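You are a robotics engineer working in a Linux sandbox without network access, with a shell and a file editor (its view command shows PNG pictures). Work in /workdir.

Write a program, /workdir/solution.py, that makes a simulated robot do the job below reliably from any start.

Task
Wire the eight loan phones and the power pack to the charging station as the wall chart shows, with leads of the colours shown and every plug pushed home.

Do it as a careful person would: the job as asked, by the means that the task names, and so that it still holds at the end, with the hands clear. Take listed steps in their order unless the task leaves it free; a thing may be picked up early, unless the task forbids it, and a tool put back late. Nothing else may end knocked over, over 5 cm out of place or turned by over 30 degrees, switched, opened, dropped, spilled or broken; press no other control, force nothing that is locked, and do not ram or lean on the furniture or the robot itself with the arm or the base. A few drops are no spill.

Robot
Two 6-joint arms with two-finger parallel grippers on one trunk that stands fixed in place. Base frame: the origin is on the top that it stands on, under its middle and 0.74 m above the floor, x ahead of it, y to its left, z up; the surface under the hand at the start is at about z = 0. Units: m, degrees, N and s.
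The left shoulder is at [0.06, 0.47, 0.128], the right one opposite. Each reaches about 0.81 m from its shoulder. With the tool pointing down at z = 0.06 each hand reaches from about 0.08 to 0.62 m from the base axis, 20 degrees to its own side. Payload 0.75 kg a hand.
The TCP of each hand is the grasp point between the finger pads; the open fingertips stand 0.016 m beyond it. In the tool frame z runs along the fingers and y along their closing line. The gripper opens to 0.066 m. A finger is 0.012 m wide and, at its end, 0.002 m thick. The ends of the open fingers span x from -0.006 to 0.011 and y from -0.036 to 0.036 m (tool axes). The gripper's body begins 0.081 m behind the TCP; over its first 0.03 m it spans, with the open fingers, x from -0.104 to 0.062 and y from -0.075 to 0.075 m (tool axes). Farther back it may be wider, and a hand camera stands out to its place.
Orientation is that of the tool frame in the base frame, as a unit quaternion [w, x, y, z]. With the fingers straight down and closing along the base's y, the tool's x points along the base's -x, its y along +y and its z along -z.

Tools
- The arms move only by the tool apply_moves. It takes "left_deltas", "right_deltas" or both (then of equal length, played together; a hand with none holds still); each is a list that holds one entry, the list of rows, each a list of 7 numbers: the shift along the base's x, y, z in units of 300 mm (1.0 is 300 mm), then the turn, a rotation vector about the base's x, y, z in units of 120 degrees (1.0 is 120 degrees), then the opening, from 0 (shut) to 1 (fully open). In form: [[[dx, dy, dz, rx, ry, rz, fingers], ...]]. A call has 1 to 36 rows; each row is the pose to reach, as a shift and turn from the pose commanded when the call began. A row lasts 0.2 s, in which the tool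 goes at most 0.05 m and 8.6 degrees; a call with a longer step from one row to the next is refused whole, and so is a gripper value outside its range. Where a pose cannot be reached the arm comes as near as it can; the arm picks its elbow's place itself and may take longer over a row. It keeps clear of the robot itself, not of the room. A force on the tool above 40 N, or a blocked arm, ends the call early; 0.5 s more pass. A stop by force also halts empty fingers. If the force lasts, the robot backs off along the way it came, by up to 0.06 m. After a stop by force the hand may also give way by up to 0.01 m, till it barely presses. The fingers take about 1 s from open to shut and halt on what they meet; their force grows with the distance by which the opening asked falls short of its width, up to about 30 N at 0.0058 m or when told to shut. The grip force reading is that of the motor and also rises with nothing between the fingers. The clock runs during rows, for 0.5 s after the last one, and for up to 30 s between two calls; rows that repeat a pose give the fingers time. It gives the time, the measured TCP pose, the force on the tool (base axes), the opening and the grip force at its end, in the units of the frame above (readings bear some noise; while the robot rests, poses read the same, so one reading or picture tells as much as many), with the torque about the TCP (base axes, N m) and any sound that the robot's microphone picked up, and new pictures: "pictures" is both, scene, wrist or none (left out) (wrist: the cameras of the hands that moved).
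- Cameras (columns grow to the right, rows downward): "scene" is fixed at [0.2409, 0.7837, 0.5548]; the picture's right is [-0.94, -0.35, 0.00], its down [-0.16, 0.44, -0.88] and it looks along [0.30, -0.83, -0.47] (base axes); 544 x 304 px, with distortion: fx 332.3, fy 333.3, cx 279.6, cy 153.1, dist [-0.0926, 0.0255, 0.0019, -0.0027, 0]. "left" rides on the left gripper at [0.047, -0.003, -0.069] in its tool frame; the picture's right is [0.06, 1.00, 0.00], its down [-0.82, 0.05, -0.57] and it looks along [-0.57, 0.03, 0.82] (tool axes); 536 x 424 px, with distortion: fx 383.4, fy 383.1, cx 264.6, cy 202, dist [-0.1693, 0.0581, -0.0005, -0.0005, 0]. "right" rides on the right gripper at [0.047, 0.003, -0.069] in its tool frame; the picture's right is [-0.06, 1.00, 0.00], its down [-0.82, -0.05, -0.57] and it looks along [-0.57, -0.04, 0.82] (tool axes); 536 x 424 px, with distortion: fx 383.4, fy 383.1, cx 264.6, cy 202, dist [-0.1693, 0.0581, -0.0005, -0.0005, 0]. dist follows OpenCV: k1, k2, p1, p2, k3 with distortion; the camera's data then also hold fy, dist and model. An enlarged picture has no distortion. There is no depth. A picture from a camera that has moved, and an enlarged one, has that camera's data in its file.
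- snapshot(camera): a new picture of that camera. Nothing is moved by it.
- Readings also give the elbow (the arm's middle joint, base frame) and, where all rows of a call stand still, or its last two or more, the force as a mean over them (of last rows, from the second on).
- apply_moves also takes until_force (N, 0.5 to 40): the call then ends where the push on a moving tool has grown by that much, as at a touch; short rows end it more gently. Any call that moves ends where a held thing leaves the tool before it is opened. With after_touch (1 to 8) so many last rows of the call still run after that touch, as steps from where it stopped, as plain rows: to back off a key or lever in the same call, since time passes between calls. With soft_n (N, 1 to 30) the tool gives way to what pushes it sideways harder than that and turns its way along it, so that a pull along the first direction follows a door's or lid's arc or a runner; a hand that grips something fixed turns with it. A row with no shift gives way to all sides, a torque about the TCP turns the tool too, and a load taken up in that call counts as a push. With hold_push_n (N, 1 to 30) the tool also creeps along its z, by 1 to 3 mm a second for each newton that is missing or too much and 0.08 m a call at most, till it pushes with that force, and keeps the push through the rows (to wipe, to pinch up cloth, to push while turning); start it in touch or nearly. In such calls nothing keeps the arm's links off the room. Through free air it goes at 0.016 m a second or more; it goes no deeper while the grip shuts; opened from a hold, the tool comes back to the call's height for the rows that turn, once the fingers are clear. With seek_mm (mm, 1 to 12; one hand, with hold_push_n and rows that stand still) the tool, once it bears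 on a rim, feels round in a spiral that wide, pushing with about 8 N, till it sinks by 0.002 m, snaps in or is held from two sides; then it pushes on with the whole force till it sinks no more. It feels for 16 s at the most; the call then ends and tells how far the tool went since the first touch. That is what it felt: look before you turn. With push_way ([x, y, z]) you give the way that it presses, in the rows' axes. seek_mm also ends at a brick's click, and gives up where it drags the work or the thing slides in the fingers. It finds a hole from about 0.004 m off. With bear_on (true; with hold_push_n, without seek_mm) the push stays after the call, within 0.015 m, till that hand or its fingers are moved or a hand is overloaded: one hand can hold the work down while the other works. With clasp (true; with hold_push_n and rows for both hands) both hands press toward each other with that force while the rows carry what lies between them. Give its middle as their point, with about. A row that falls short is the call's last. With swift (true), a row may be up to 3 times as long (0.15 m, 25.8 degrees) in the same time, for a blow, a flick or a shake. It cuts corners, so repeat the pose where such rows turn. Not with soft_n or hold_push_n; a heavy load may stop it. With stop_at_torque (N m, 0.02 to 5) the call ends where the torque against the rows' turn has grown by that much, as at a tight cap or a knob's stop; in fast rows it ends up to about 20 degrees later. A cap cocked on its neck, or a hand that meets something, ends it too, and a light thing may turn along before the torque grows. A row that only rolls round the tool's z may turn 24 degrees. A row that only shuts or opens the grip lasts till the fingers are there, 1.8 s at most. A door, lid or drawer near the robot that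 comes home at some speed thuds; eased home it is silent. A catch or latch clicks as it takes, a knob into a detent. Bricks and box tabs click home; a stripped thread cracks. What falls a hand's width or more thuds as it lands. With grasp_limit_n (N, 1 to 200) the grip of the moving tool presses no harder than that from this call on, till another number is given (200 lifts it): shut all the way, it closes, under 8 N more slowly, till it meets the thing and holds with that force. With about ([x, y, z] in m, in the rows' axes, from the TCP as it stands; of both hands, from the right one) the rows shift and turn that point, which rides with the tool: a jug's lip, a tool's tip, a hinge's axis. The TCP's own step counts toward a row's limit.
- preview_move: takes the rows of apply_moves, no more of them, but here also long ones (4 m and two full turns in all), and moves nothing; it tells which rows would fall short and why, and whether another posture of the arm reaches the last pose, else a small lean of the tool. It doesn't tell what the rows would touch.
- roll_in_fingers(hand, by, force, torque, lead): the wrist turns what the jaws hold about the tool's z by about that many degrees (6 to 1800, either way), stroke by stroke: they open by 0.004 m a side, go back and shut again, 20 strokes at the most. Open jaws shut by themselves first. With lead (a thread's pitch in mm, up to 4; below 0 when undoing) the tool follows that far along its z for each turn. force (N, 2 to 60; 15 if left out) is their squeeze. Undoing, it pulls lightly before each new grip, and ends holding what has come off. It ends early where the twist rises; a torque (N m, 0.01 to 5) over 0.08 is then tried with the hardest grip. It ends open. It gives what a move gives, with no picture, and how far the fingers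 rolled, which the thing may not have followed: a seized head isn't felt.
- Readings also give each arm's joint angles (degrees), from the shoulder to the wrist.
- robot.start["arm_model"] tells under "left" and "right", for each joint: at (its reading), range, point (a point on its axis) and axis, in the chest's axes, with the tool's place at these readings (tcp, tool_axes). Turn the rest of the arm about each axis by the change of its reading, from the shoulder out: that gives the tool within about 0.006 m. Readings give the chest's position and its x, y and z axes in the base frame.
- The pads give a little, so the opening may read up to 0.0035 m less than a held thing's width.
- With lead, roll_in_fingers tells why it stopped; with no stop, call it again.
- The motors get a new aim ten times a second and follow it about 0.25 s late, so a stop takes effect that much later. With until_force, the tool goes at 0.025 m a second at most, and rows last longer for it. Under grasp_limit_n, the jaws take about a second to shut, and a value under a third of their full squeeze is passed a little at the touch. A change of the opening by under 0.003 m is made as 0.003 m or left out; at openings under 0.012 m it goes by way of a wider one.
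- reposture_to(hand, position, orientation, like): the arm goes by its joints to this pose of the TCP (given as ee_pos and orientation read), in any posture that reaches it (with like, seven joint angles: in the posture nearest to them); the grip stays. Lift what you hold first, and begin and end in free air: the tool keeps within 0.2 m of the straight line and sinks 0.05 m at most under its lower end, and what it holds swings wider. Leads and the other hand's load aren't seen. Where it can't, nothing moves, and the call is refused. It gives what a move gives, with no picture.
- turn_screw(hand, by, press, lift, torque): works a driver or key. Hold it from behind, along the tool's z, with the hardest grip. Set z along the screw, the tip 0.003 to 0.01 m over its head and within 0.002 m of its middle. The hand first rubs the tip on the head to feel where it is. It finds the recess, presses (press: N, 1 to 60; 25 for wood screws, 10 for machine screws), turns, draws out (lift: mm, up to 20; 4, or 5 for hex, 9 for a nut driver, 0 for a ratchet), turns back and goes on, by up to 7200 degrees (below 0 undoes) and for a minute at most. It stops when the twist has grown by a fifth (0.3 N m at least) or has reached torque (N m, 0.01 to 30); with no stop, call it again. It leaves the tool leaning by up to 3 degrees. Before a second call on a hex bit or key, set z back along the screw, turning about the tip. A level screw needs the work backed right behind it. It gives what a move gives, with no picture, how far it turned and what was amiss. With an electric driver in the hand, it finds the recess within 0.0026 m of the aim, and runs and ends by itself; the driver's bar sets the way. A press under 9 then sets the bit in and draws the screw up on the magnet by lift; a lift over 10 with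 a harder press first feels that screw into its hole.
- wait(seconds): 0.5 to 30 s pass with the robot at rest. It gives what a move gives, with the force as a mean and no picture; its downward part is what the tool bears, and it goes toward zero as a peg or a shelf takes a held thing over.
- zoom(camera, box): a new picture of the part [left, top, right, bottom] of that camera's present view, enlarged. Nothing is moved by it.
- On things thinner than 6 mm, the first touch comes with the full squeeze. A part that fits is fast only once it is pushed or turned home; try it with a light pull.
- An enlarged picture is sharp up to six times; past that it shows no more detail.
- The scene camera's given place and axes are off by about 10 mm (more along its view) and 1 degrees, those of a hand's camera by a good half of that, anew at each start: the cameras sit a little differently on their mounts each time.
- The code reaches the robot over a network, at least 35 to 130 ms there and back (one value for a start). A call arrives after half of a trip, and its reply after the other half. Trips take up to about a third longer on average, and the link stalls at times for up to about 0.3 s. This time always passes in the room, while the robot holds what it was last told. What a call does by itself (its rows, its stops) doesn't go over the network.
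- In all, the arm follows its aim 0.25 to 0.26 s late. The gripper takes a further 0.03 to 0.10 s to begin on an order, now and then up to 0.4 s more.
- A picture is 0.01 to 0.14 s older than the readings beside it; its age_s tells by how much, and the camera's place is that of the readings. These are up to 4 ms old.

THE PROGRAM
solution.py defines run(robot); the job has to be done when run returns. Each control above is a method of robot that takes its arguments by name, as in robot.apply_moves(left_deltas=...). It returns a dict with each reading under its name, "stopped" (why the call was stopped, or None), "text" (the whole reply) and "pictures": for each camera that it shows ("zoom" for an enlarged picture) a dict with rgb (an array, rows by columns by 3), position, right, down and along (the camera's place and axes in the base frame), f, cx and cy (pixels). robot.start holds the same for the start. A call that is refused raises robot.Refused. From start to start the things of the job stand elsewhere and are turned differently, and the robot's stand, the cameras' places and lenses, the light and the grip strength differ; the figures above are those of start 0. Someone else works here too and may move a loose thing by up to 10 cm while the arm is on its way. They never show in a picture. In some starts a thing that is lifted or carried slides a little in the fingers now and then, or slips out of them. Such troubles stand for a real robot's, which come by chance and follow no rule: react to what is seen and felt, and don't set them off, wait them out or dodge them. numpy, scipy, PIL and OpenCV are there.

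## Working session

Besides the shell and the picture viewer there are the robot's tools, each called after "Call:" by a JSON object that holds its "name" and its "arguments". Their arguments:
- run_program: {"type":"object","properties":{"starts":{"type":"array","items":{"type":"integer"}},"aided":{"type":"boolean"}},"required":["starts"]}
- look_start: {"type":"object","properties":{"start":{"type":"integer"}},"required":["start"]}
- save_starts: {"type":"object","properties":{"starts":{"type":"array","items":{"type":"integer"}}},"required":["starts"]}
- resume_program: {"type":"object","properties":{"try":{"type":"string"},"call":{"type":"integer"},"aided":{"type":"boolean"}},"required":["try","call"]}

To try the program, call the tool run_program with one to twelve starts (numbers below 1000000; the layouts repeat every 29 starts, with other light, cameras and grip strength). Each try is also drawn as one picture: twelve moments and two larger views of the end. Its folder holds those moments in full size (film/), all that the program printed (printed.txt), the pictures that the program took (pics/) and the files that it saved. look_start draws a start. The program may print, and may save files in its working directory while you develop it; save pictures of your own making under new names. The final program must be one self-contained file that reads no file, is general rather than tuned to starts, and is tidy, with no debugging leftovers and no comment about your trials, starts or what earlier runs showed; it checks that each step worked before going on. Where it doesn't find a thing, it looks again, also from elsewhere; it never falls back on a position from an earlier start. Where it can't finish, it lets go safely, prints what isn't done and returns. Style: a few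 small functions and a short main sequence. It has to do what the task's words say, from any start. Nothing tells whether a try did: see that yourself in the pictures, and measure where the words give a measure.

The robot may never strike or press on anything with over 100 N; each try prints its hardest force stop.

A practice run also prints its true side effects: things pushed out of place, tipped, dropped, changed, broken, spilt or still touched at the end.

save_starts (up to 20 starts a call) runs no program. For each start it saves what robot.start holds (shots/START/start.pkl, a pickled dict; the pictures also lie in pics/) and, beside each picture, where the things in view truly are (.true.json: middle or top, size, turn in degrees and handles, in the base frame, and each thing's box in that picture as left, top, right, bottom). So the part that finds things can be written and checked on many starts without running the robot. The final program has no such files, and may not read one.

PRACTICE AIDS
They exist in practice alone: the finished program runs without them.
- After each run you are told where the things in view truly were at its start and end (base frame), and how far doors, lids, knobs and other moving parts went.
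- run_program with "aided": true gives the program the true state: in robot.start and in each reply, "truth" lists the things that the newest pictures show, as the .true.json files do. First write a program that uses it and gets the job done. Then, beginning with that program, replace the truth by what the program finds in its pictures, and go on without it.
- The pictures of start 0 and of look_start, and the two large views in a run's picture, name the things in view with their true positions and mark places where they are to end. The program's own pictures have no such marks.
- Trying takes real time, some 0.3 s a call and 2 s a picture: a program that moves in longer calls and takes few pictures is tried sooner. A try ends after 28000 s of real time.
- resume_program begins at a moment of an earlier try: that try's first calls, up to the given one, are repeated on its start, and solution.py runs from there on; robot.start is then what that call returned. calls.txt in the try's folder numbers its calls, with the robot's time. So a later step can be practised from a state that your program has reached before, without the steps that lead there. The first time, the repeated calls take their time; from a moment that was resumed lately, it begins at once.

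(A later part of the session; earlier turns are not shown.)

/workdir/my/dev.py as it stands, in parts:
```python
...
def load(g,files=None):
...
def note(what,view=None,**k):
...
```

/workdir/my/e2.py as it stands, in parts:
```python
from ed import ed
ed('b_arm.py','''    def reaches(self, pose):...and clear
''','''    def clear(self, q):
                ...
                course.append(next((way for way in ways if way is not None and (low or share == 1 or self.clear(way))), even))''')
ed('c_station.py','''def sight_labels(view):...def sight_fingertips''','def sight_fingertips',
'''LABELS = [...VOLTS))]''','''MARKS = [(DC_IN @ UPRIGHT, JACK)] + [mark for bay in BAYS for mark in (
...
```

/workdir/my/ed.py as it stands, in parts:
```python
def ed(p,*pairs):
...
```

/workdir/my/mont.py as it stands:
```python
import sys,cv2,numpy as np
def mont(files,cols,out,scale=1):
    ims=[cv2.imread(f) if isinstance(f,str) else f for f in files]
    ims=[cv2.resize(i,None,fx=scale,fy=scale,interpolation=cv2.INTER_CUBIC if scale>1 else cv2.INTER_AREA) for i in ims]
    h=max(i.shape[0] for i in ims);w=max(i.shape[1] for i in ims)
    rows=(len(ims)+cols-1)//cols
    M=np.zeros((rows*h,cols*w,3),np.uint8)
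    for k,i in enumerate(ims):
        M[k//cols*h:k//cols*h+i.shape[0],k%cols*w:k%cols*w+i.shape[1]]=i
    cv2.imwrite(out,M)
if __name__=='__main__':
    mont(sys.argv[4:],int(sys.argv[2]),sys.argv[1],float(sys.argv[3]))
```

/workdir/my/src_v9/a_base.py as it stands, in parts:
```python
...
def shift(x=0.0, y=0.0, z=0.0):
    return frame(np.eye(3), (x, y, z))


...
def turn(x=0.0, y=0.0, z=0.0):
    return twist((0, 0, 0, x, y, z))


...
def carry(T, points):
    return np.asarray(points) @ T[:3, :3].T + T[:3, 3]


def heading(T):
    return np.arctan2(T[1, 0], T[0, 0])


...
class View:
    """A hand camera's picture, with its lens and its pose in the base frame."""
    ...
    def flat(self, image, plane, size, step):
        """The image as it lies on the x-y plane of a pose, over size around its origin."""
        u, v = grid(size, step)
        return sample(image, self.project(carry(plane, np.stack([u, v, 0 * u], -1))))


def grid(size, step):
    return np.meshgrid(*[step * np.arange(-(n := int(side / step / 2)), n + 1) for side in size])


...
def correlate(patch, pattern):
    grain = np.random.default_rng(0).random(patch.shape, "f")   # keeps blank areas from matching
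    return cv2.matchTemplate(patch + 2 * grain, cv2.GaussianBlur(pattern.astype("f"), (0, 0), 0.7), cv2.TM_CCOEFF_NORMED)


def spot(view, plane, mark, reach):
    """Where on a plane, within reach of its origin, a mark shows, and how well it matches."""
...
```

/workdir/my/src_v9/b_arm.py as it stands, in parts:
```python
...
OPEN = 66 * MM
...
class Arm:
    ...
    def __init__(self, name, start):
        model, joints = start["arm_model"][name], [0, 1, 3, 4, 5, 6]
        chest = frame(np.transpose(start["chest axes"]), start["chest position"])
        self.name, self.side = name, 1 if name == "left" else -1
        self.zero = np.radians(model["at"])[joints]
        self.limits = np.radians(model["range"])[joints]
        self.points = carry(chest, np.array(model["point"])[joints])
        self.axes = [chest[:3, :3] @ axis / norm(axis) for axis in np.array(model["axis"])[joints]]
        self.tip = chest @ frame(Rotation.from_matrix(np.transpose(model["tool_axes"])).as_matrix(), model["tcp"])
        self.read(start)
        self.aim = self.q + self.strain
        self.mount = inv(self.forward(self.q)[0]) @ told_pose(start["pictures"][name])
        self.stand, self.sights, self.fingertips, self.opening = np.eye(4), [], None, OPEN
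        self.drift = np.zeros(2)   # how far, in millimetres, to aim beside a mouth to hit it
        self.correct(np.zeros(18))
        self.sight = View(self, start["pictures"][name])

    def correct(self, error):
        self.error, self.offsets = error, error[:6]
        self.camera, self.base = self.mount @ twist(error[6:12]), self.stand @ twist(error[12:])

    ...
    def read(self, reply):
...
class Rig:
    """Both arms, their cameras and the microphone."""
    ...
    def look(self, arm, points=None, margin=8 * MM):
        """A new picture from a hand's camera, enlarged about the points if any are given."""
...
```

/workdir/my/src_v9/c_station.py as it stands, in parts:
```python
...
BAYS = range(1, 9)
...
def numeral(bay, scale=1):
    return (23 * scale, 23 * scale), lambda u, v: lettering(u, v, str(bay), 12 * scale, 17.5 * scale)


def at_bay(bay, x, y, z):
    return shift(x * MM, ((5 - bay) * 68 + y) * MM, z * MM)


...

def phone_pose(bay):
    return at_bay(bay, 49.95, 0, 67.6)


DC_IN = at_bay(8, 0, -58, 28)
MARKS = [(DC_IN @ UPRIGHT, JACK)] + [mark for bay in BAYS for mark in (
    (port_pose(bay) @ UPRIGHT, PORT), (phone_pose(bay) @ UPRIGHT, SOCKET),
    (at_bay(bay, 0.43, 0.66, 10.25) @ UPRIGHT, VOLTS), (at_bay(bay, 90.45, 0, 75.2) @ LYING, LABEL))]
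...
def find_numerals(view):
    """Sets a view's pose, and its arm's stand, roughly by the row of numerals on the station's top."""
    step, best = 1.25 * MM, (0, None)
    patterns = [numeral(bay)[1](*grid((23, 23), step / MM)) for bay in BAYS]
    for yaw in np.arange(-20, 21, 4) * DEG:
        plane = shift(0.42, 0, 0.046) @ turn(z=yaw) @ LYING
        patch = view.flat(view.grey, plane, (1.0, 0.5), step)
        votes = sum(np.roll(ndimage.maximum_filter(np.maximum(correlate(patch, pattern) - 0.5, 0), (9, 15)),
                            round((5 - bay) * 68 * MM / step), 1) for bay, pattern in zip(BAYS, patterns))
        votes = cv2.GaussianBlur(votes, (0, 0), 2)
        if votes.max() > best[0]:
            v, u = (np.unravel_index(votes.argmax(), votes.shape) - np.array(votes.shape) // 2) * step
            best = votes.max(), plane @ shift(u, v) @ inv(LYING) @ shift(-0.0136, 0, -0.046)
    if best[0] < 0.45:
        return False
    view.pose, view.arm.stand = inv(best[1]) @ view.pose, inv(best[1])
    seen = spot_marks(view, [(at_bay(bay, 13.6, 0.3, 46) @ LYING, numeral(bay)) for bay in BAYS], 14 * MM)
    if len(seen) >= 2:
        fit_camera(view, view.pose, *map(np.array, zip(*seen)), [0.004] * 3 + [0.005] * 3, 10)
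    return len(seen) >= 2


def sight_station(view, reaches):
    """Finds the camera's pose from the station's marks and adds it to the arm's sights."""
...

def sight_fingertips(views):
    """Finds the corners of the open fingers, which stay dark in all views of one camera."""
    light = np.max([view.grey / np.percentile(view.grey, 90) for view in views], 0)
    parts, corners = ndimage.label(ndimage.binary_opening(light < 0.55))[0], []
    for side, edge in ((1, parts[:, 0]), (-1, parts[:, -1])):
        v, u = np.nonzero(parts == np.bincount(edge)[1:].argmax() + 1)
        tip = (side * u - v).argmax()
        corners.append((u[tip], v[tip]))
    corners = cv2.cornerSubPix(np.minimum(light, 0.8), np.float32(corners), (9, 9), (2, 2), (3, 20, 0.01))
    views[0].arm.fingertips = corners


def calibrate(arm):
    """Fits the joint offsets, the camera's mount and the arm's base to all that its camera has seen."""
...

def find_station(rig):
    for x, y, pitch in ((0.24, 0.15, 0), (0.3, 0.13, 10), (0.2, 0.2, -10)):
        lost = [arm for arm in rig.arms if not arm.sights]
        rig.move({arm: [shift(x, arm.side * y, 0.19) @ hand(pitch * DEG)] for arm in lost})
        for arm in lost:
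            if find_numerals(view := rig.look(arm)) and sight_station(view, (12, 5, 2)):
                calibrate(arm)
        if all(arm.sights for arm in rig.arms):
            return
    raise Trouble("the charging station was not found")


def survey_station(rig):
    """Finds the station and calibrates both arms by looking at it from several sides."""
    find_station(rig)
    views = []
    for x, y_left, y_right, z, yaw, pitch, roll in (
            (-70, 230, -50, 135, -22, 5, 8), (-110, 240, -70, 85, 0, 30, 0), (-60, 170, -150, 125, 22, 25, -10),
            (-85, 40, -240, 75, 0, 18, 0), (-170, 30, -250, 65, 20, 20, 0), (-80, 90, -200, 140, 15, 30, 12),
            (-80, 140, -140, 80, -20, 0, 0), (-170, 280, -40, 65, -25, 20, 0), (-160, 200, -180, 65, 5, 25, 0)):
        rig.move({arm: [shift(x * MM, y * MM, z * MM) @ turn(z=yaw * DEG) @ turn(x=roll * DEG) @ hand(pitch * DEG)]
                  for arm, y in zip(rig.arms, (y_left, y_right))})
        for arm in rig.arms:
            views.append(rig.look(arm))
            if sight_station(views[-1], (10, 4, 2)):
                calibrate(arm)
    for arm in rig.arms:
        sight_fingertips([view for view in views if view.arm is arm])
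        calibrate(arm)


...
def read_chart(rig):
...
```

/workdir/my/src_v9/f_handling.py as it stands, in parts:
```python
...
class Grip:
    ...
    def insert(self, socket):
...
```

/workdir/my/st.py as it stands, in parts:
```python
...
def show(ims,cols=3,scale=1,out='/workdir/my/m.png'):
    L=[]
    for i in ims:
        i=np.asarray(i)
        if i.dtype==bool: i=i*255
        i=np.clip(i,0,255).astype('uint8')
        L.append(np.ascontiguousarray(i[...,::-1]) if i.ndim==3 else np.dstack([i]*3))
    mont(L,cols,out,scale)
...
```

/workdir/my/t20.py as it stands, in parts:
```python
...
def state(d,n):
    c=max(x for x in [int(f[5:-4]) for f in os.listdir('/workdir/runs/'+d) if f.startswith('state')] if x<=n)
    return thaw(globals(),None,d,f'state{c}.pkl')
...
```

```bash
cd /workdir; head -8 runs/050_start152/out.txt | cut -c1-150; cd my; cat g.py st.py; python g.py "g('050_start152','numerals',(0,5))" 2 1
```

```text
34 29s cv at=[307.16   2.14 127.46  -0.02  -0.     0.74]
34 29s cv at=[307.16   2.14 127.46  -0.02  -0.     0.74]
34 29s chart text=[(2, 'white', 1.0), (5, 'red', 0.23), (4, 'red', 1.0), (3, 'red', 1.0), (1, 'red', 0.18), (7, 'red', 1.0), (8, 'white', 1.0), (6, 'w
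37 30s cv at=[306.06   2.14 127.3    0.     0.     0.85]
37 30s cv at=[306.06   2.14 127.3    0.     0.     0.85]
37 30s chart text=[(2, 'white', 1.0), (1, 'red', 0.2), (4, 'red', 1.0), (3, 'red', 1.0), (5, 'red', 0.24), (7, 'red', 1.0), (8, 'white', 1.0), (6, 'wh
40 32s cv at=[308.36   2.38 127.11  -0.02  -0.     0.5 ]
40 32s cv at=[308.36   2.38 127.11  -0.02  -0.     0.5 ]
from st import *
def g(r,what,*ns): 
    N=[n for n in notes(r) if n['what']==what and any(a<=n['n']<=b for a,b in [x if isinstance(x,tuple) else (x,x) for x in ns])]
    if what=='fit': N=[max([m for m in N if m['n']==k],key=lambda m:m['share']) for k in sorted({n['n'] for n in N})]
    return N
if __name__=='__main__':
    N=eval(sys.argv[1]);show([pic(n) for n in N],int(sys.argv[2]),float(sys.argv[3]))
import sys;sys.path.insert(0,'/workdir/my')
from dev import *;load(globals())
from mont import mont
def state(s,run='006'):
    d=f'/workdir/runs/{run}_start{s}/'
    st=pickle.load(open(d+'state.pkl','rb'))
    vs=[]
    for v in st['views']:
        o=View.__new__(View);o.__dict__.update(v);vs.append(o)
    st['views']=vs
    return st
def show(ims,cols=3,scale=1,out='/workdir/my/m.png'):
    L=[]
    for i in ims:
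        i=np.asarray(i)
        if i.dtype==bool: i=i*255
        i=np.clip(i,0,255).astype('uint8')
        L.append(np.ascontiguousarray(i[...,::-1]) if i.ndim==3 else np.dstack([i]*3))
    mont(L,cols,out,scale)
def kept(d,name='views.pkl'):
    st=pickle.load(open(f'/workdir/runs/{d}/{name}','rb'));vs=[]
    for v in st['views']:
        o=View.__new__(View);o.__dict__.update(v);o.rgb=o.rgb.astype('f');o.grey=o.rgb.mean(2);vs.append(o)
    st['views']=vs
    return st
def wire(img,view,T,lo,hi,col=(0,255,0),k=1):
    P=np.array(list(itertools.product(*zip(lo,hi))))*MM
    px=(view.project(carry(T,P))+0.5)*k-0.5
    for i in range(8):
        for b in (1,2,4):
            if not i&b: cv2.line(img,tuple((px[i]*16).astype(int)),tuple((px[i|b]*16).astype(int)),col,1,cv2.LINE_AA,4)
    return img
def u8(v): return np.ascontiguousarray(v.rgb.astype('uint8'))
def draw(im,v,pose,kind,col=(0,255,0)):
    P,N=outline(v,pose,kind)
    for p in v.project(carry(pose,P)): cv2.circle(im,tuple((p*16).astype(int)),16,col,-1,cv2.LINE_AA,4)
    l,w,h=kind.pin/MM
    return wire(im,v,pose,(0,-w/2,-h/2),(l,w/2,h/2),col)
def old(s):
    """overhead+chart views of run 006 in the station frame"""
    st=state(s);W=shift(0,0,.0042)@inv(st['station'])
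    for v in st['views']: v.pose=W@v.pose;v.rgb=v.rgb.astype('f')
    return st['views']
def notes(d):
    out=[];f=open(f'/workdir/runs/{d}/notes.pkl','rb')
    while True:
        try: n=pickle.load(f)
        except Exception: return out
        if n['view']: o=View.__new__(View);o.__dict__.update(n['view']);n['view']=o
        out.append(n)
def fl(v):
    v.rgb=v.rgb.astype('f');v.grey=v.rgb.mean(2);return v
KN={k.name:k for k in (WIDE,NARROW,BARREL)}
def pic(n):
    v=fl(n['view']);im=u8(v)
    if 'pose' in n and 'kind' in n: draw(im,v,n['pose'],KN[n['kind']])
    for c,k,T,cr in n.get('_plugs',()):
        if v.inside(v.project(T[:3,3]),-20): draw(im,v,T,KN[k],(255,0,255) if cr>=1 else (0,255,0) if k!='narrow' else (0,200,255))
    if n['what'] in('side','raw','over','table','pack'): im=np.ascontiguousarray(im[::-1,::-1])
    cv2.putText(im,'%d %s %s'%(n['n'],n['what'],'%.2f'%n['share'] if 'share' in n else ''),(5,25),0,.8,(0,255,255),2)
    return im
def joints(d):
    f=open(f'/workdir/runs/{d}/joints.pkl','rb');J=[]
    while True:
        try: J.append(pickle.load(f))
        except EOFError: return JTraceback (most recent call last):
  File "/workdir/my/g.py", line 7, in <module>
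    N=eval(sys.argv[1]);show([pic(n) for n in N],int(sys.argv[2]),float(sys.argv[3]))
                        ~~~~^^^^^^^^^^^^^^^^^^^^^^^^^^^^^^^^^^^^^^^^^^^^^^^^^^^^^^^^^
  File "/workdir/my/st.py", line 19, in show
    mont(L,cols,out,scale)
    ~~~~^^^^^^^^^^^^^^^^^^
  File "/workdir/my/mont.py", line 5, in mont
    h=max(i.shape[0] for i in ims);w=max(i.shape[1] for i in ims)
ValueError: max() iterable argument is empty
```

View /workdir/my/m.png

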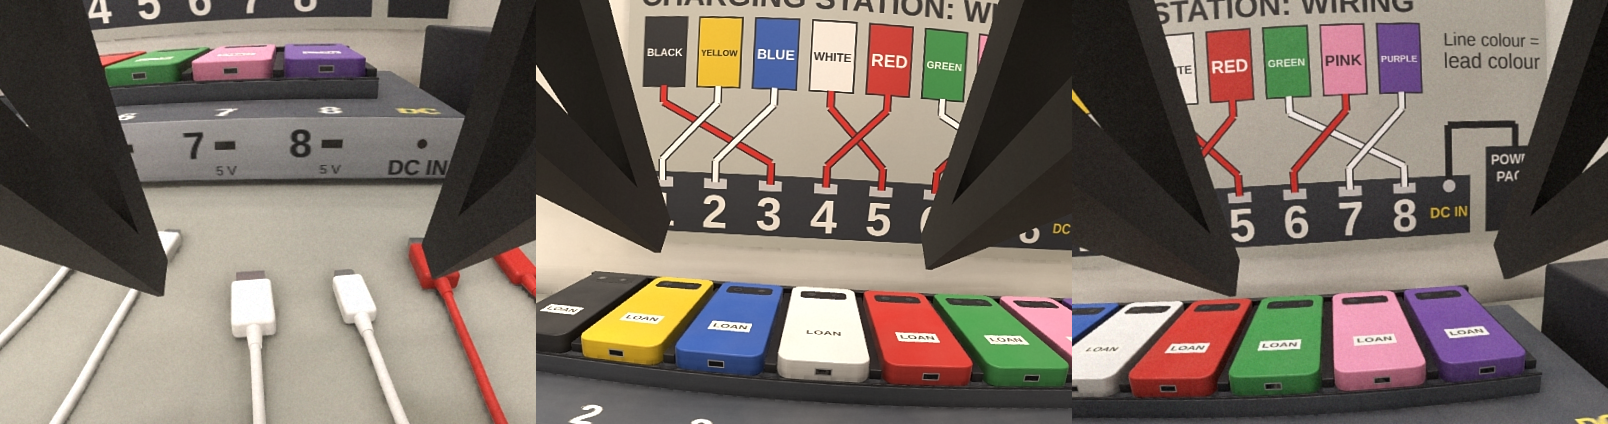

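```bash
cd /workdir; ls runs/050_start152/pics | head -12; ls runs/049_start152/pics | head -12; python - <<'E'
import sys;sys.path.insert(0,'my')
from st import *
import glob
from PIL import Image
f=sorted(glob.glob('runs/050_start152/pics/*.png'));print(f[:6])
g=sorted(glob.glob('runs/049_start152/pics/*.png'))
show([np.array(Image.open(x).convert('RGB')) for x in [x for x in f if '000' not in x][:2]+[x for x in g if '000' not in x][:1]],3,1)
E
```

```text
000_left.json
000_left.png
000_right.json
000_right.png
000_scene.json
000_scene.png
003_left.json
003_left.png
004_right.json
004_right.png
007_left.json
007_left.png
000_left.json
000_left.png
000_right.json
000_right.png
000_scene.json
000_scene.png
002_left.json
002_left.png
003_right.json
003_right.png
006_left.json
006_left.png
['runs/050_start152/pics/000_left.png', 'runs/050_start152/pics/000_right.png', 'runs/050_start152/pics/000_scene.png', 'runs/050_start152/pics/003_left.png', 'runs/050_start152/pics/004_right.png', 'runs/050_start152/pics/007_left.png']
```

View /workdir/my/m.png

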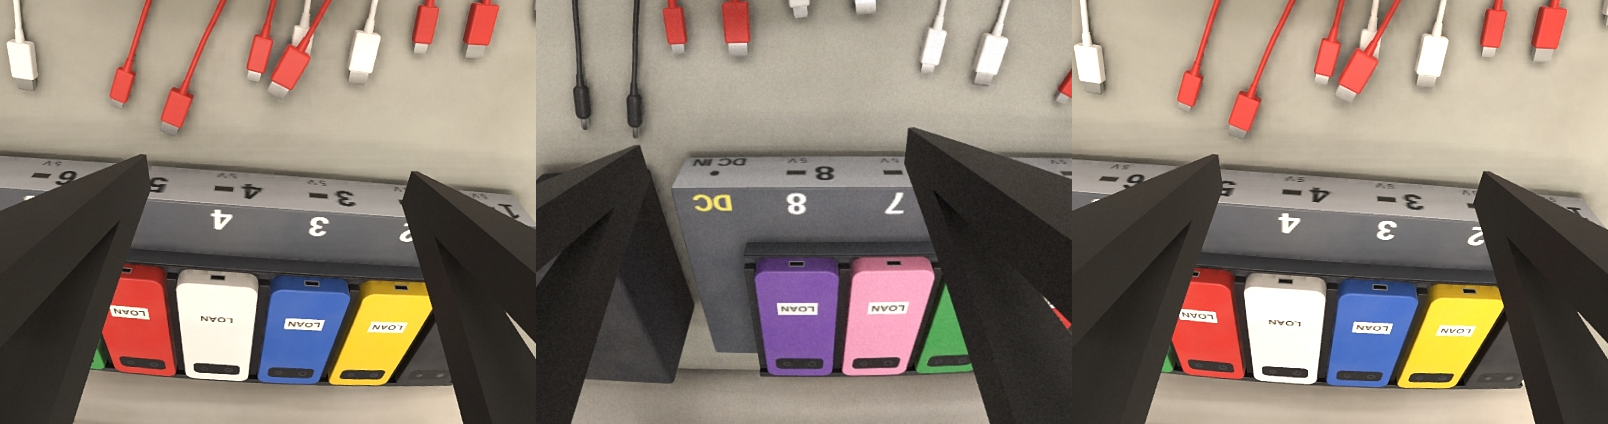

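```bash
cd /workdir; cat runs/050_start152/pics/003_left.json; echo; cat > my/t25.py <<'E'
import sys;sys.path.insert(0,'/workdir/my')
from st import *
import glob,json
from PIL import Image
def first_views(d,k=2):
    log=pickle.load(open(f'/workdir/runs/{d}/log.pkl','rb'))
    class R: start=log[0][2]
    rig=Rig(R);out=[]
    for i,(n,a,r) in enumerate(log):
        if n=='apply_moves':
            for arm in rig.arms: arm.read(r)
        if n=='snapshot':
            arm=getattr(rig,a['camera']);f=f'/workdir/runs/{d}/pics/{i:03d}_{arm.name}'
            j=json.load(open(f+'.json'));p=dict(log[0][2]['pictures'][arm.name]);p['rgb']=np.array(Image.open(f+'.png').convert('RGB'))
            out.append(View(arm,p))
            if len(out)==k: return rig,out
if __name__=='__main__':
    rig,vs=first_views('050_start152')
    for v in vs:
        ok=find_numerals(v);print(ok,gap(np.eye(4),v.arm.stand)/U)
        print([(bay,round(float(spot(v,at_bay(bay,13.6,.3,46)@LYING,numeral(bay),14*MM)[1]),2)) for bay in BAYS])
        print(sight_station(v,(12,5,2)))
        print(np.array([[spot(v,at_bay(b,13.6,.3,46)@LYING,numeral(bay),3*MM)[1] for bay in BAYS] for b in range(0,10)]))
E
python my/t25.py
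```

```text
{"position": [0.194, 0.1439, 0.2593], "right": [-0.0522, 0.9986, 0.0062], "down": [0.8193, 0.0393, 0.5721], "along": [0.571, 0.035, -0.8202], "f": 383.4, "cx": 264.6, "cy": 202.0, "fy": 383.1, "dist": [-0.1693, 0.0581, -0.0005, -0.0005, 0], "model": "radial", "age_s": 0.025}
True [-335.38  -13.05    0.      0.      0.      4.  ]
[(1, 0.71), (2, 0.77), (3, 0.6), (4, 0.29), (5, 0.0), (6, 0.0), (7, 0.0), (8, 0.0)]
True
[[0.   0.   0.   0.   0.   0.   0.   0.  ]
 [0.71 0.5  0.49 0.   0.   0.   0.6  0.44]
 [0.7  0.77 0.84 0.53 0.77 0.76 0.59 0.85]
 [0.71 0.51 0.61 0.75 0.6  0.68 0.46 0.67]
 [0.   0.   0.   0.   0.   0.   0.   0.  ]
 [0.16 0.   0.27 0.   0.23 0.18 0.   0.17]
 [0.   0.   0.   0.   0.   0.   0.   0.  ]
 [0.   0.   0.   0.   0.   0.   0.   0.  ]
 [0.   0.   0.   0.   0.   0.   0.   0.  ]
 [0.   0.   0.   0.   0.   0.   0.   0.  ]]
True [-340.38  -69.3     0.      0.      0.      4.  ]
[(1, 0.0), (2, 0.0), (3, 0.0), (4, 0.0), (5, 0.0), (6, 0.25), (7, 0.94), (8, 0.95)]
True
[[0.   0.   0.   0.   0.   0.   0.   0.  ]
 [0.   0.   0.   0.   0.   0.   0.   0.  ]
 [0.   0.   0.   0.   0.   0.   0.   0.  ]
 [0.   0.   0.   0.   0.   0.   0.   0.  ]
 [0.   0.   0.   0.   0.   0.   0.   0.  ]
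 [0.   0.   0.   0.   0.   0.   0.   0.  ]
 [0.   0.   0.   0.   0.   0.   0.   0.03]
 [0.67 0.73 0.58 0.   0.44 0.46 0.93 0.51]
 [0.62 0.7  0.72 0.54 0.8  0.88 0.49 0.94]
 [0.26 0.26 0.29 0.   0.37 0.48 0.29 0.4 ]]
```

```bash
cd /workdir; cat > my/t26.py <<'E'
import sys;sys.path.insert(0,'/workdir/my')
from t25 import *
import multiprocessing as mp
def votes_of(view):
    step=1.25*MM;patterns = [numeral(bay)[1](*grid((23, 23), step / MM)) for bay in BAYS];out=[]
    for yaw in np.arange(-20, 21, 4) * DEG:
        plane = shift(0.42, 0, 0.046) @ turn(z=yaw) @ LYING
        patch = view.flat(view.grey, plane, (1.0, 0.5), step)
        votes = sum(np.roll(ndimage.maximum_filter(np.maximum(correlate(patch, pattern) - 0.5, 0), (9, 15)),round((5 - bay) * 68 * MM / step), 1) for bay, pattern in zip(BAYS, patterns))
        out.append(cv2.GaussianBlur(votes, (0, 0), 2))
    return np.array(out)
def one(d):
    try:
        st=sorted(glob.glob(f'/workdir/runs/{d}/state*.pkl'))
        if not st: return
        S=pickle.load(open(st[0],'rb'))
        rig,vs=first_views(d);s=d
        for v,a in zip(vs,S['arms']):
            V=votes_of(v);k,r,c=np.unravel_index(V.argmax(),V.shape);W=V.copy();W[:,:,max(c-35,0):c+35]=0
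            ok=find_numerals(v);ok2=ok and sight_station(v,(12,5,2))
            s+=' | %s %d%d %.2f %.2f off %s'%(v.arm.name[0],ok,ok2,V.max(),W.max(),np.round((carry(inv(v.arm.stand),(0,.14*v.arm.side,0))-carry(inv(a['base']),(0,.14*v.arm.side,0)))[:2]/MM))
        B=[inv(a['base']) for a in S['arms']]
        return s+' st %s yaw %.0f diff %s'%(np.round(B[0][:2,3]/MM),heading(B[0])/DEG,np.round((B[0]-B[1])[:2,3]/MM))
    except Exception as e: return d+' '+repr(e)[:80]
if __name__=='__main__':
    D={}
    for d in sorted(os.listdir('/workdir/runs')):
        if os.path.exists(f'/workdir/runs/{d}/log.pkl') and glob.glob(f'/workdir/runs/{d}/state[34][0-9].pkl'): D[d.split('_')[1]]=d
    cv2.setNumThreads(1)
    with mp.Pool(4) as p:
        for s in p.map(one,list(D.values())): print(s)
E
python my/t26.py
```

```text
029_start21 | l 11 0.94 0.66 off [ 14. -26.] | r 11 1.30 0.69 off [36. -7.] st [440. -55.] yaw 4 diff [ 7. -7.]
029_start4 | l 11 1.45 0.98 off [12. 16.] | r 11 2.00 1.10 off [-17.   2.] st [456. -59.] yaw -1 diff [-2.  5.]
045_start22 | l 11 1.09 0.74 off [ 1. 10.] | r 11 1.56 0.64 off [-11.  13.] st [276. -14.] yaw 2 diff [-7.  5.]
045_start0 | l 11 1.49 1.11 off [-11. -24.] | r 11 1.68 0.96 off [-39.  -2.] st [446.  -1.] yaw -1 diff [-12.  17.]
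045_start26 | l 11 1.03 0.69 off [9. 3.] | r 11 1.27 0.66 off [-0.  8.] st [312. -13.] yaw -1 diff [ 0. -2.]
045_start3 | l 11 1.72 1.10 off [ 19. -11.] | r 11 1.18 0.69 off [35.  5.] st [462.  45.] yaw 1 diff [ 5. -7.]
045_start7 | l 11 0.67 0.49 off [-9.  2.] | r 11 0.89 0.56 off [-6.  4.] st [345.  51.] yaw -1 diff [1. 7.]
045_start9 | l 11 1.42 0.97 off [ -9. -11.] | r 11 1.29 0.79 off [ -0. -12.] st [424.   1.] yaw -3 diff [-1.  0.]
035_start10 | l 11 1.31 1.07 off [ 36. -15.] | r 11 1.45 0.80 off [0. 7.] st [396. -12.] yaw -3 diff [-19.  -7.]
045_start11 | l 11 1.17 0.76 off [38.  1.] | r 11 0.82 0.51 off [28. -1.] st [372.  37.] yaw -3 diff [ -2. -11.]
035_start12 | l 11 1.44 0.81 off [ -5. -18.] | r 11 1.15 0.64 off [16. -2.] st [381.  -1.] yaw -2 diff [9. 1.]
037_start13 | l 11 1.58 1.00 off [-48. -17.] | r 11 1.29 0.77 off [-29.  18.] st [467.  48.] yaw 3 diff [ 3. 26.]
045_start14 | l 11 1.48 1.04 off [-5.  6.] | r 11 1.34 0.81 off [-3. -9.] st [431.  41.] yaw 2 diff [ 5. -4.]
035_start15 | l 11 1.12 0.72 off [9. 1.] | r 11 1.44 0.76 off [-28. -14.] st [377.  -3.] yaw 2 diff [-17.   4.]
037_start17 | l 11 1.07 0.62 off [-30.  -6.] | r 11 1.25 0.59 off [-3. 10.] st [348.  -6.] yaw 0 diff [13. 12.]
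035_start18 | l 11 1.84 1.14 off [-26.  17.] | r 11 1.33 0.78 off [-8.  3.] st [467.  53.] yaw 1 diff [14. 11.]
035_start19 | l 11 1.10 0.67 off [8. 4.] | r 11 1.17 0.58 off [ 18. -18.] st [364.  36.] yaw -1 diff [  1. -11.]
035_start2 | l 11 1.72 0.97 off [-1.  7.] | r 11 1.29 0.82 off [16. 10.] st [435.  44.] yaw 3 diff [ 1. -2.]
045_start1 | l 11 1.16 0.72 off [38. 45.] | r 11 1.65 0.86 off [ 12. -30.] st [385. -23.] yaw 1 diff [-10. -24.]
045_start23 | l 11 1.52 1.03 off [-22.   1.] | r 11 1.20 0.60 off [18. 16.] st [409.  -8.] yaw 1 diff [20.  1.]
037_start24 | l 11 1.25 0.71 off [ 9. 16.] | r 11 0.94 0.58 off [ 14. -17.] st [379.  45.] yaw -3 diff [ 6. -9.]
045_start25 | l 11 1.33 0.96 off [12. -1.] | r 11 1.91 0.96 off [-8. 10.] st [450. -58.] yaw 2 diff [-2.  5.]
037_start27 | l 11 1.49 1.14 off [-1. -1.] | r 11 1.36 0.70 off [-16.   1.] st [396. -13.] yaw 1 diff [-3.  7.]
037_start28 | l 11 1.00 0.66 off [28. -2.] | r 11 1.29 0.74 off [-20.  11.] st [432. -22.] yaw 1 diff [-17.   2.]
045_start8 | l 11 1.17 0.96 off [ 20. -13.] | r 11 1.23 0.62 off [ 0. 16.] st [400. -15.] yaw -0 diff [-9. -4.]
047_start118 | l 11 1.34 0.81 off [18.  1.] | r 11 0.87 0.68 off [1. 0.] st [435.  44.] yaw 3 diff [ 2. -2.]
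047_start120 | l 11 1.53 1.01 off [-1. 26.] | r 11 2.02 1.05 off [-11.  15.] st [455. -59.] yaw -1 diff [-4.  4.]
047_start121 | l 11 1.38 0.91 off [-7. 20.] | r 11 1.75 1.05 off [-12.  -6.] st [454. -53.] yaw 6 diff [5. 9.]
047_start122 | l 11 0.98 0.84 off [17. -2.] | r 11 1.25 0.70 off [ 32. -26.] st [407.  31.] yaw 7 diff [ 3. -9.]
047_start126 | l 11 0.74 0.59 off [47. -0.] | r 11 1.33 0.76 off [-7. 11.] st [395. -13.] yaw -3 diff [-21.  -7.]
047_start128 | l 11 1.40 0.85 off [-19. -15.] | r 11 1.27 0.68 off [12.  4.] st [381.  -1.] yaw -2 diff [9. 2.]
047_start131 | l 11 1.18 0.66 off [9. 0.] | r 11 1.67 0.80 off [-29.  -1.] st [376.  -4.] yaw 2 diff [-17.   3.]
047_start132 | l 11 1.19 0.81 off [ 2. 26.] | r 11 1.57 0.74 off [-3. 36.] st [431. -58.] yaw -0 diff [5. 6.]
047_start134 | l 11 1.41 0.93 off [-50.  15.] | r 11 1.25 0.82 off [-17.  -6.] st [467.  53.] yaw 1 diff [14. 11.]
047_start135 | l 11 1.32 0.76 off [12. -3.] | r 11 1.23 0.66 off [ 10. -20.] st [363.  36.] yaw -1 diff [ -1. -11.]
047_start138 | l 11 1.08 0.85 off [-2. -2.] | r 11 1.66 0.74 off [-18.  15.] st [276. -14.] yaw 2 diff [-7.  5.]
047_start142 | l 11 1.02 0.66 off [10.  2.] | r 11 1.26 0.61 off [-3.  6.] st [314. -13.] yaw -1 diff [ 1. -2.]
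048_start156 | l 11 1.08 0.92 off [26.  2.] | r 11 0.88 0.56 off [ 9. -1.] st [371.  37.] yaw -3 diff [ -3. -11.]
048_start158 | l 11 1.30 0.76 off [-45. -20.] | r 11 1.18 0.67 off [-36.  16.] st [467.  47.] yaw 3 diff [ 1. 26.]
048_start159 | l 11 1.45 0.85 off [-1. 12.] | r 11 1.28 0.73 off [ 2. -2.] st [431.  41.] yaw 2 diff [ 5. -3.]
048_start162 | l 11 0.77 0.61 off [-22.  -2.] | r 11 1.16 0.61 off [-8.  7.] st [347.  -6.] yaw 0 diff [12. 12.]
048_start165 | l 11 1.50 0.88 off [ 11. -14.] | r 11 1.34 0.81 off [-15.  -6.] st [445.  36.] yaw 5 diff [-7.  4.]
048_start166 | l 11 1.16 0.80 off [  4. -26.] | r 11 1.54 0.84 off [ 21. -11.] st [441. -55.] yaw 4 diff [ 9. -6.]
048_start167 | l 11 1.54 0.90 off [-3. 11.] | r 11 1.53 0.61 off [-10.  12.] st [277. -14.] yaw 2 diff [-5.  6.]
048_start169 | l 11 1.35 0.73 off [ 7. 10.] | r 11 0.92 0.83 off [ 14. -11.] st [378.  46.] yaw -3 diff [ 5. -8.]
048_start171 | l 11 1.04 0.68 off [ 8. -0.] | r 11 1.13 0.55 off [12. 12.] st [313. -14.] yaw -1 diff [-0. -2.]
048_start172 | l 11 1.45 1.02 off [-0. -5.] | r 11 1.69 0.78 off [-15.   5.] st [396. -13.] yaw 1 diff [-1.  8.]
048_start173 | l 11 0.58 0.43 off [33. -4.] | r 11 1.33 0.75 off [-4. 15.] st [432. -23.] yaw 1 diff [-16.   2.]
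```

```bash
cd /workdir; cat > my/t27.py <<'E'
import sys;sys.path.insert(0,'/workdir/my')
from t25 import *
import multiprocessing as mp
VAR=[lambda S:np.maximum(S-.5,0),lambda S:np.maximum(S-.5,0)**2,lambda S:np.maximum(3*S-2*S.max(0)-.5,0),lambda S:np.maximum(2*S-S.max(0)-.5,0),lambda S:np.maximum(4*S-3*S.max(0)-.5,0)]
def votes_of(view):
    step=1.25*MM;patterns = [numeral(bay)[1](*grid((23, 23), step / MM)) for bay in BAYS];out=[]
    for yaw in np.arange(-20, 21, 4) * DEG:
        plane = shift(0.42, 0, 0.046) @ turn(z=yaw) @ LYING
        patch = view.flat(view.grey, plane, (1.0, 0.5), step)
        S=np.array([ndimage.maximum_filter(correlate(patch, pattern), (9, 15)) for pattern in patterns])
        out.append([cv2.GaussianBlur(sum(np.roll(s,round((5 - bay) * 68 * MM / step), 1) for bay, s in zip(BAYS, f(S))), (0, 0), 2) for f in VAR])
    return np.array(out)
def one(d):
    try:
        rig,vs=first_views(d);out=[]
        for v in vs:
            A=votes_of(v);V=A[:,2 if '152' in d else 0];k,r,c=np.unravel_index(V.argmax(),V.shape);W=A.copy();W[...,max(c-35,0):c+35]=0
            t=A[...,c-20:c+20].max((0,2,3));out.append((d,v.arm.name,t,W.max((0,2,3))/t))
        return out
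    except Exception as e: print(d,repr(e));return []
if __name__=='__main__':
    D={}
    for d in sorted(os.listdir('/workdir/runs')):
        if os.path.exists(f'/workdir/runs/{d}/log.pkl') and glob.glob(f'/workdir/runs/{d}/state[34][0-9].pkl'): D[d.split('_')[1]]=d
    cv2.setNumThreads(1)
    with mp.Pool(4) as p: R=sum(p.map(one,list(D.values())+['049_start152','050_start152']),[])
    for r in sorted(R,key=lambda r:-r[3].max())[:14]: print(*r)
    print(np.min([r[2] for r in R],0),np.mean([r[3] for r in R],0),np.max([r[3] for r in R],0))
E
python my/t27.py
```

```text
050_start152 left [0.63 0.2  0.63 0.63 0.63] [1.06 0.77 0.71 0.86 0.58]
047_start126 left [0.74 0.17 0.62 0.67 0.59] [0.79 0.95 0.9  0.84 0.92]
048_start169 right [0.92 0.39 0.87 0.88 0.87] [0.9  0.61 0.52 0.62 0.47]
049_start152 left [0.77 0.22 0.64 0.69 0.63] [0.89 0.75 0.63 0.75 0.58]
047_start122 left [0.98 0.33 0.92 0.95 0.89] [0.86 0.64 0.68 0.73 0.62]
048_start156 left [1.08 0.32 0.95 1.01 0.91] [0.85 0.63 0.59 0.67 0.56]
045_start8 left [1.17 0.36 1.05 1.1  1.01] [0.83 0.7  0.57 0.65 0.53]
035_start10 left [1.31 0.44 1.23 1.27 1.19] [0.82 0.68 0.55 0.64 0.51]
048_start162 left [0.77 0.31 0.77 0.77 0.77] [0.79 0.62 0.62 0.64 0.6 ]
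047_start138 left [1.08 0.38 1.01 1.04 0.98] [0.79 0.54 0.57 0.63 0.51]
047_start118 right [0.87 0.39 0.87 0.87 0.87] [0.78 0.49 0.47 0.47 0.47]
037_start27 left [1.49 0.56 1.45 1.47 1.42] [0.76 0.63 0.57 0.62 0.52]
045_start0 left [1.49 0.56 1.49 1.49 1.48] [0.74 0.6  0.51 0.58 0.44]
048_start173 left [0.58 0.14 0.56 0.56 0.56] [0.74 0.72 0.64 0.65 0.64]
[0.58 0.14 0.56 0.56 0.56] [0.62 0.44 0.4  0.44 0.38] [1.06 0.95 0.9  0.86 0.92]
```

```bash
cd /workdir/my; cat ed.py; python - <<'E'
from ed import ed
ed('c_station.py','''        votes = sum(np.roll(ndimage.maximum_filter(np.maximum(correlate(patch, pattern) - 0.5, 0), (9, 15)),
                            round((5 - bay) * 68 * MM / step), 1) for bay, pattern in zip(BAYS, patterns))
        votes = cv2.GaussianBlur(votes, (0, 0), 2)
''','''        scores = np.array([ndimage.maximum_filter(correlate(patch, pattern), (9, 15)) for pattern in patterns])
        scores = np.maximum(3 * scores - 2 * scores.max(0) - 0.5, 0)   # a numeral counts less where another fits better
        votes = cv2.GaussianBlur(sum(np.roll(score, round((5 - bay) * 68 * MM / step), 1) for bay, score in zip(BAYS, scores)), (0, 0), 2)
''','''def phone_pose(bay):
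    return at_bay(bay, 49.95, 0, 67.6)
''','''def phone_pose(bay):
    return at_bay(bay, 49.95, 0, 67.6)


def numeral_pose(bay):
    return at_bay(bay, 13.6, 0.3, 46) @ LYING
''','''[(at_bay(bay, 13.6, 0.3, 46) @ LYING, numeral(bay)) for bay in BAYS]''','''[(numeral_pose(bay), numeral(bay)) for bay in BAYS]''',
'''def sight_fingertips(views):''','''def count_bays(arm, views):
    """Shifts an arm's stand by whole bays, which look alike, to where the numerals in all its views fit best."""
    fit = lambda extra: sum(spot(view, numeral_pose(bay - extra), numeral(bay), 3 * MM)[1] ** 6 for view in views for bay in BAYS)
    way = at_bay(5 + max(range(-3, 4), key=fit), 0, 0, 0)
    note("bays", None, fits=np.array([fit(extra) for extra in range(-3, 4)]))
    arm.stand, arm.sights = way @ arm.stand, [(q, way @ pose, weight) for q, pose, weight in arm.sights]


def sight_fingertips(arm, views):''','''    corners = cv2.cornerSubPix(np.minimum(light, 0.8), np.float32(corners), (9, 9), (2, 2), (3, 20, 0.01))
    views[0].arm.fingertips = corners
''','''    arm.fingertips = cv2.cornerSubPix(np.minimum(light, 0.8), np.float32(corners), (9, 9), (2, 2), (3, 20, 0.01))
''','''    views = []
    for x, y_left''','''    views = {arm: [] for arm in rig.arms}
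    for x, y_left''','''            views.append(rig.look(arm))
            if sight_station(views[-1], (10, 4, 2)):
                calibrate(arm)
    for arm in rig.arms:
        sight_fingertips([view for view in views if view.arm is arm])
''','''            views[arm].append(rig.look(arm))
            if sight_station(views[arm][-1], (10, 4, 2)):
                calibrate(arm)
    for arm in rig.arms:
        count_bays(arm, views[arm])
        sight_fingertips(arm, views[arm])
''','''def find_station(rig):
''','''def find_station(rig):
    for arm in rig.arms:
        arm.forget()
''')
ed('b_arm.py','''        self.stand, self.sights, self.fingertips, self.opening = np.eye(4), [], None, OPEN
        self.drift = np.zeros(2)   # how far, in millimetres, to aim beside a mouth to hit it
        self.correct(np.zeros(18))
        self.sight = View(self, start["pictures"][name])
''','''        self.opening = OPEN
        self.drift = np.zeros(2)   # how far, in millimetres, to aim beside a mouth to hit it
        self.forget()
        self.sight = View(self, start["pictures"][name])

    def forget(self):
        """Begins the calibration afresh."""
        self.stand, self.sights, self.fingertips = np.eye(4), [], None
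        self.correct(np.zeros(18))
''')
E
cat > t28.py <<'E'
import sys;sys.path.insert(0,'/workdir/my')
from t25 import *
import st,multiprocessing as mp
class Rep:
    class Refused(Exception): pass
    def __init__(s,d): s.d=d;s.log=pickle.load(open(f'/workdir/runs/{d}/log.pkl','rb'));s.start=s.log[0][2];s.i=0
    def __getattr__(s,n):
        def f(**k):
            if n=='apply_moves':
                while s.log[s.i+1][0]=='apply_moves': s.i+=1;s.last=s.log[s.i][2]
                return s.last
            s.i+=1;assert s.log[s.i][0]==n,(s.i,n,s.log[s.i][0]);c=k['camera'];f=f'/workdir/runs/{s.d}/pics/{s.i:03d}_{c}'
            return dict(s.log[s.i][2],pictures={c:dict(json.load(open(f+'.json')),rgb=np.array(Image.open(f+'.png').convert('RGB')))})
        return f
def one(d):
    L=[]
    st.note=lambda what,view=None,**k:L.append((what,k))
    try:
        rig=Rig(Rep(d));survey_station(rig)
        s=d+' '+' '.join('%d %.1f/%.1f'%(k['fits'].argmax()-3,*np.sort(k['fits'])[::-1][:2]) for w,k in L if w=='bays')
        c=read_chart(rig)
        return s+' '+''.join('%d%s'%(b,col[0]) for a,b,col in c)+' %d %.2f'%(sum(w=='chart' for w,k in L),min(x[2] for x in eval(L[-1][1]['text'])))
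    except Exception as e: return d+repr(e)+str(L)
if __name__=='__main__':
    D={}
    for d in sorted(os.listdir('/workdir/runs')):
        if os.path.exists(f'/workdir/runs/{d}/log.pkl') and glob.glob(f'/workdir/runs/{d}/state[34][0-9].pkl'): D[d.split('_')[1]]=d
    cv2.setNumThreads(1)
    with mp.Pool(4) as p:
        for r in p.map(one,list(D.values())+['050_start152']): print(r)
E
python t28.py; python lint.py
```

```text
def ed(p,*pairs):
    p=p if p.startswith('/') else '/workdir/src/'+p
    s=open(p).read()
    for a,b in zip(pairs[::2],pairs[1::2]):
        if '...' in a and a not in s:
            x,y=a.split('...');i=s.index(x);j=s.index(y,i+len(x))+len(y);assert s.count(x)==1,x;s=s[:i]+b+s[j:]
        else:
            assert s.count(a)==1,(s.count(a),a);s=s.replace(a,b)
    open(p,'w').write(s)
029_start21FileNotFoundError(2, 'No such file or directory')[]
029_start4FileNotFoundError(2, 'No such file or directory')[]
045_start22FileNotFoundError(2, 'No such file or directory')[]
045_start0FileNotFoundError(2, 'No such file or directory')[]
045_start26FileNotFoundError(2, 'No such file or directory')[]
045_start3FileNotFoundError(2, 'No such file or directory')[]
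045_start7FileNotFoundError(2, 'No such file or directory')[]
045_start9FileNotFoundError(2, 'No such file or directory')[]
035_start10FileNotFoundError(2, 'No such file or directory')[]
045_start11FileNotFoundError(2, 'No such file or directory')[]
035_start12FileNotFoundError(2, 'No such file or directory')[]
037_start13FileNotFoundError(2, 'No such file or directory')[]
045_start14FileNotFoundError(2, 'No such file or directory')[]
035_start15FileNotFoundError(2, 'No such file or directory')[]
037_start17FileNotFoundError(2, 'No such file or directory')[]
035_start18FileNotFoundError(2, 'No such file or directory')[]
035_start19FileNotFoundError(2, 'No such file or directory')[]
035_start2FileNotFoundError(2, 'No such file or directory')[]
045_start1FileNotFoundError(2, 'No such file or directory')[]
045_start23FileNotFoundError(2, 'No such file or directory')[]
037_start24FileNotFoundError(2, 'No such file or directory')[]
045_start25FileNotFoundError(2, 'No such file or directory')[]
037_start27FileNotFoundError(2, 'No such file or directory')[]
037_start28FileNotFoundError(2, 'No such file or directory')[]
045_start8FileNotFoundError(2, 'No such file or directory')[]
047_start118FileNotFoundError(2, 'No such file or directory')[]
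047_start120FileNotFoundError(2, 'No such file or directory')[]
047_start121FileNotFoundError(2, 'No such file or directory')[]
047_start122FileNotFoundError(2, 'No such file or directory')[]
047_start126FileNotFoundError(2, 'No such file or directory')[]
047_start128FileNotFoundError(2, 'No such file or directory')[]
047_start131FileNotFoundError(2, 'No such file or directory')[]
047_start132FileNotFoundError(2, 'No such file or directory')[]
047_start134FileNotFoundError(2, 'No such file or directory')[]
047_start135FileNotFoundError(2, 'No such file or directory')[]
047_start138FileNotFoundError(2, 'No such file or directory')[]
047_start142FileNotFoundError(2, 'No such file or directory')[]
048_start156FileNotFoundError(2, 'No such file or directory')[]
048_start158FileNotFoundError(2, 'No such file or directory')[]
048_start159FileNotFoundError(2, 'No such file or directory')[]
048_start162FileNotFoundError(2, 'No such file or directory')[]
048_start165FileNotFoundError(2, 'No such file or directory')[]
048_start166FileNotFoundError(2, 'No such file or directory')[]
048_start167FileNotFoundError(2, 'No such file or directory')[]
048_start169FileNotFoundError(2, 'No such file or directory')[]
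048_start171FileNotFoundError(2, 'No such file or directory')[]
048_start172FileNotFoundError(2, 'No such file or directory')[]
048_start173FileNotFoundError(2, 'No such file or directory')[]
050_start152FileNotFoundError(2, 'No such file or directory')[]
attrs? {'random': 155, 'as_matrix': 270, 'Refused': 353, 'as_rotvec': 42, 'start': 348}
unused ['LABEL', 'SOCKET', 'VOLTS']
```

```bash
cd /workdir; ls runs/050_start152/pics | tr '\n' ' '; echo; ls runs/048_start173/pics | head -60 | tr '\n' ' '; head -12 runs/050_start152/calls.txt | cut -c1-100
```

```text
000_left.json 000_left.png 000_right.json 000_right.png 000_scene.json 000_scene.png 003_left.json 003_left.png 004_right.json 004_right.png 007_left.json 007_left.png 008_right.json 008_right.png 010_left.json 010_left.png 011_right.json 011_right.png 014_left.json 014_left.png 015_right.json 015_right.png 017_left.json 017_left.png 018_right.json 018_right.png 020_left.json 020_left.png 021_right.json 021_right.png 024_left.json 024_left.png 025_right.json 025_right.png 027_left.json 027_left.png 028_right.json 028_right.png 031_left.json 031_left.png 032_right.json 032_right.png 034_left.json 034_left.png 035_right.json 035_right.png 038_left.json 038_left.png 039_right.json 039_right.png 041_left.json 041_left.png 042_right.json 042_right.png 044_left.json 044_left.png 045_right.json 045_right.png 
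000_left.json 000_left.png 000_right.json 000_right.png 000_scene.json 000_scene.png 003_left.json 003_left.png 004_right.json 004_right.png 007_left.json 007_left.png 008_right.json 008_right.png 010_left.json 010_left.png 011_right.json 011_right.png 014_left.json 014_left.png 015_right.json 015_right.png 017_left.json 017_left.png 018_right.json 018_right.png 020_left.json 020_left.png 021_right.json 021_right.png 024_left.json 024_left.png 025_right.json 025_right.png 027_left.json 027_left.png 028_right.json 028_right.png 031_left.json 031_left.png 032_right.json 032_right.png 034_left.json 034_left.png 035_right.json 035_right.png 038_left.json 038_left.png 039_right.json 039_right.png 043_right.json 043_right.png 045_right.json 045_right.png 047_right.json 047_right.png 050_right.json 050_right.png 054_left.json 054_left.png 1 0.8 s apply_moves
2 2.4 s apply_moves
3 2.5 s snapshot
4 3.7 s snapshot
5 6.7 s apply_moves
6 6.8 s snapshot
7 7.0 s snapshot
8 9.5 s apply_moves
9 9.6 s snapshot
10 9.8 s snapshot
11 11.7 s apply_moves
12 11.8 s snapshot
```

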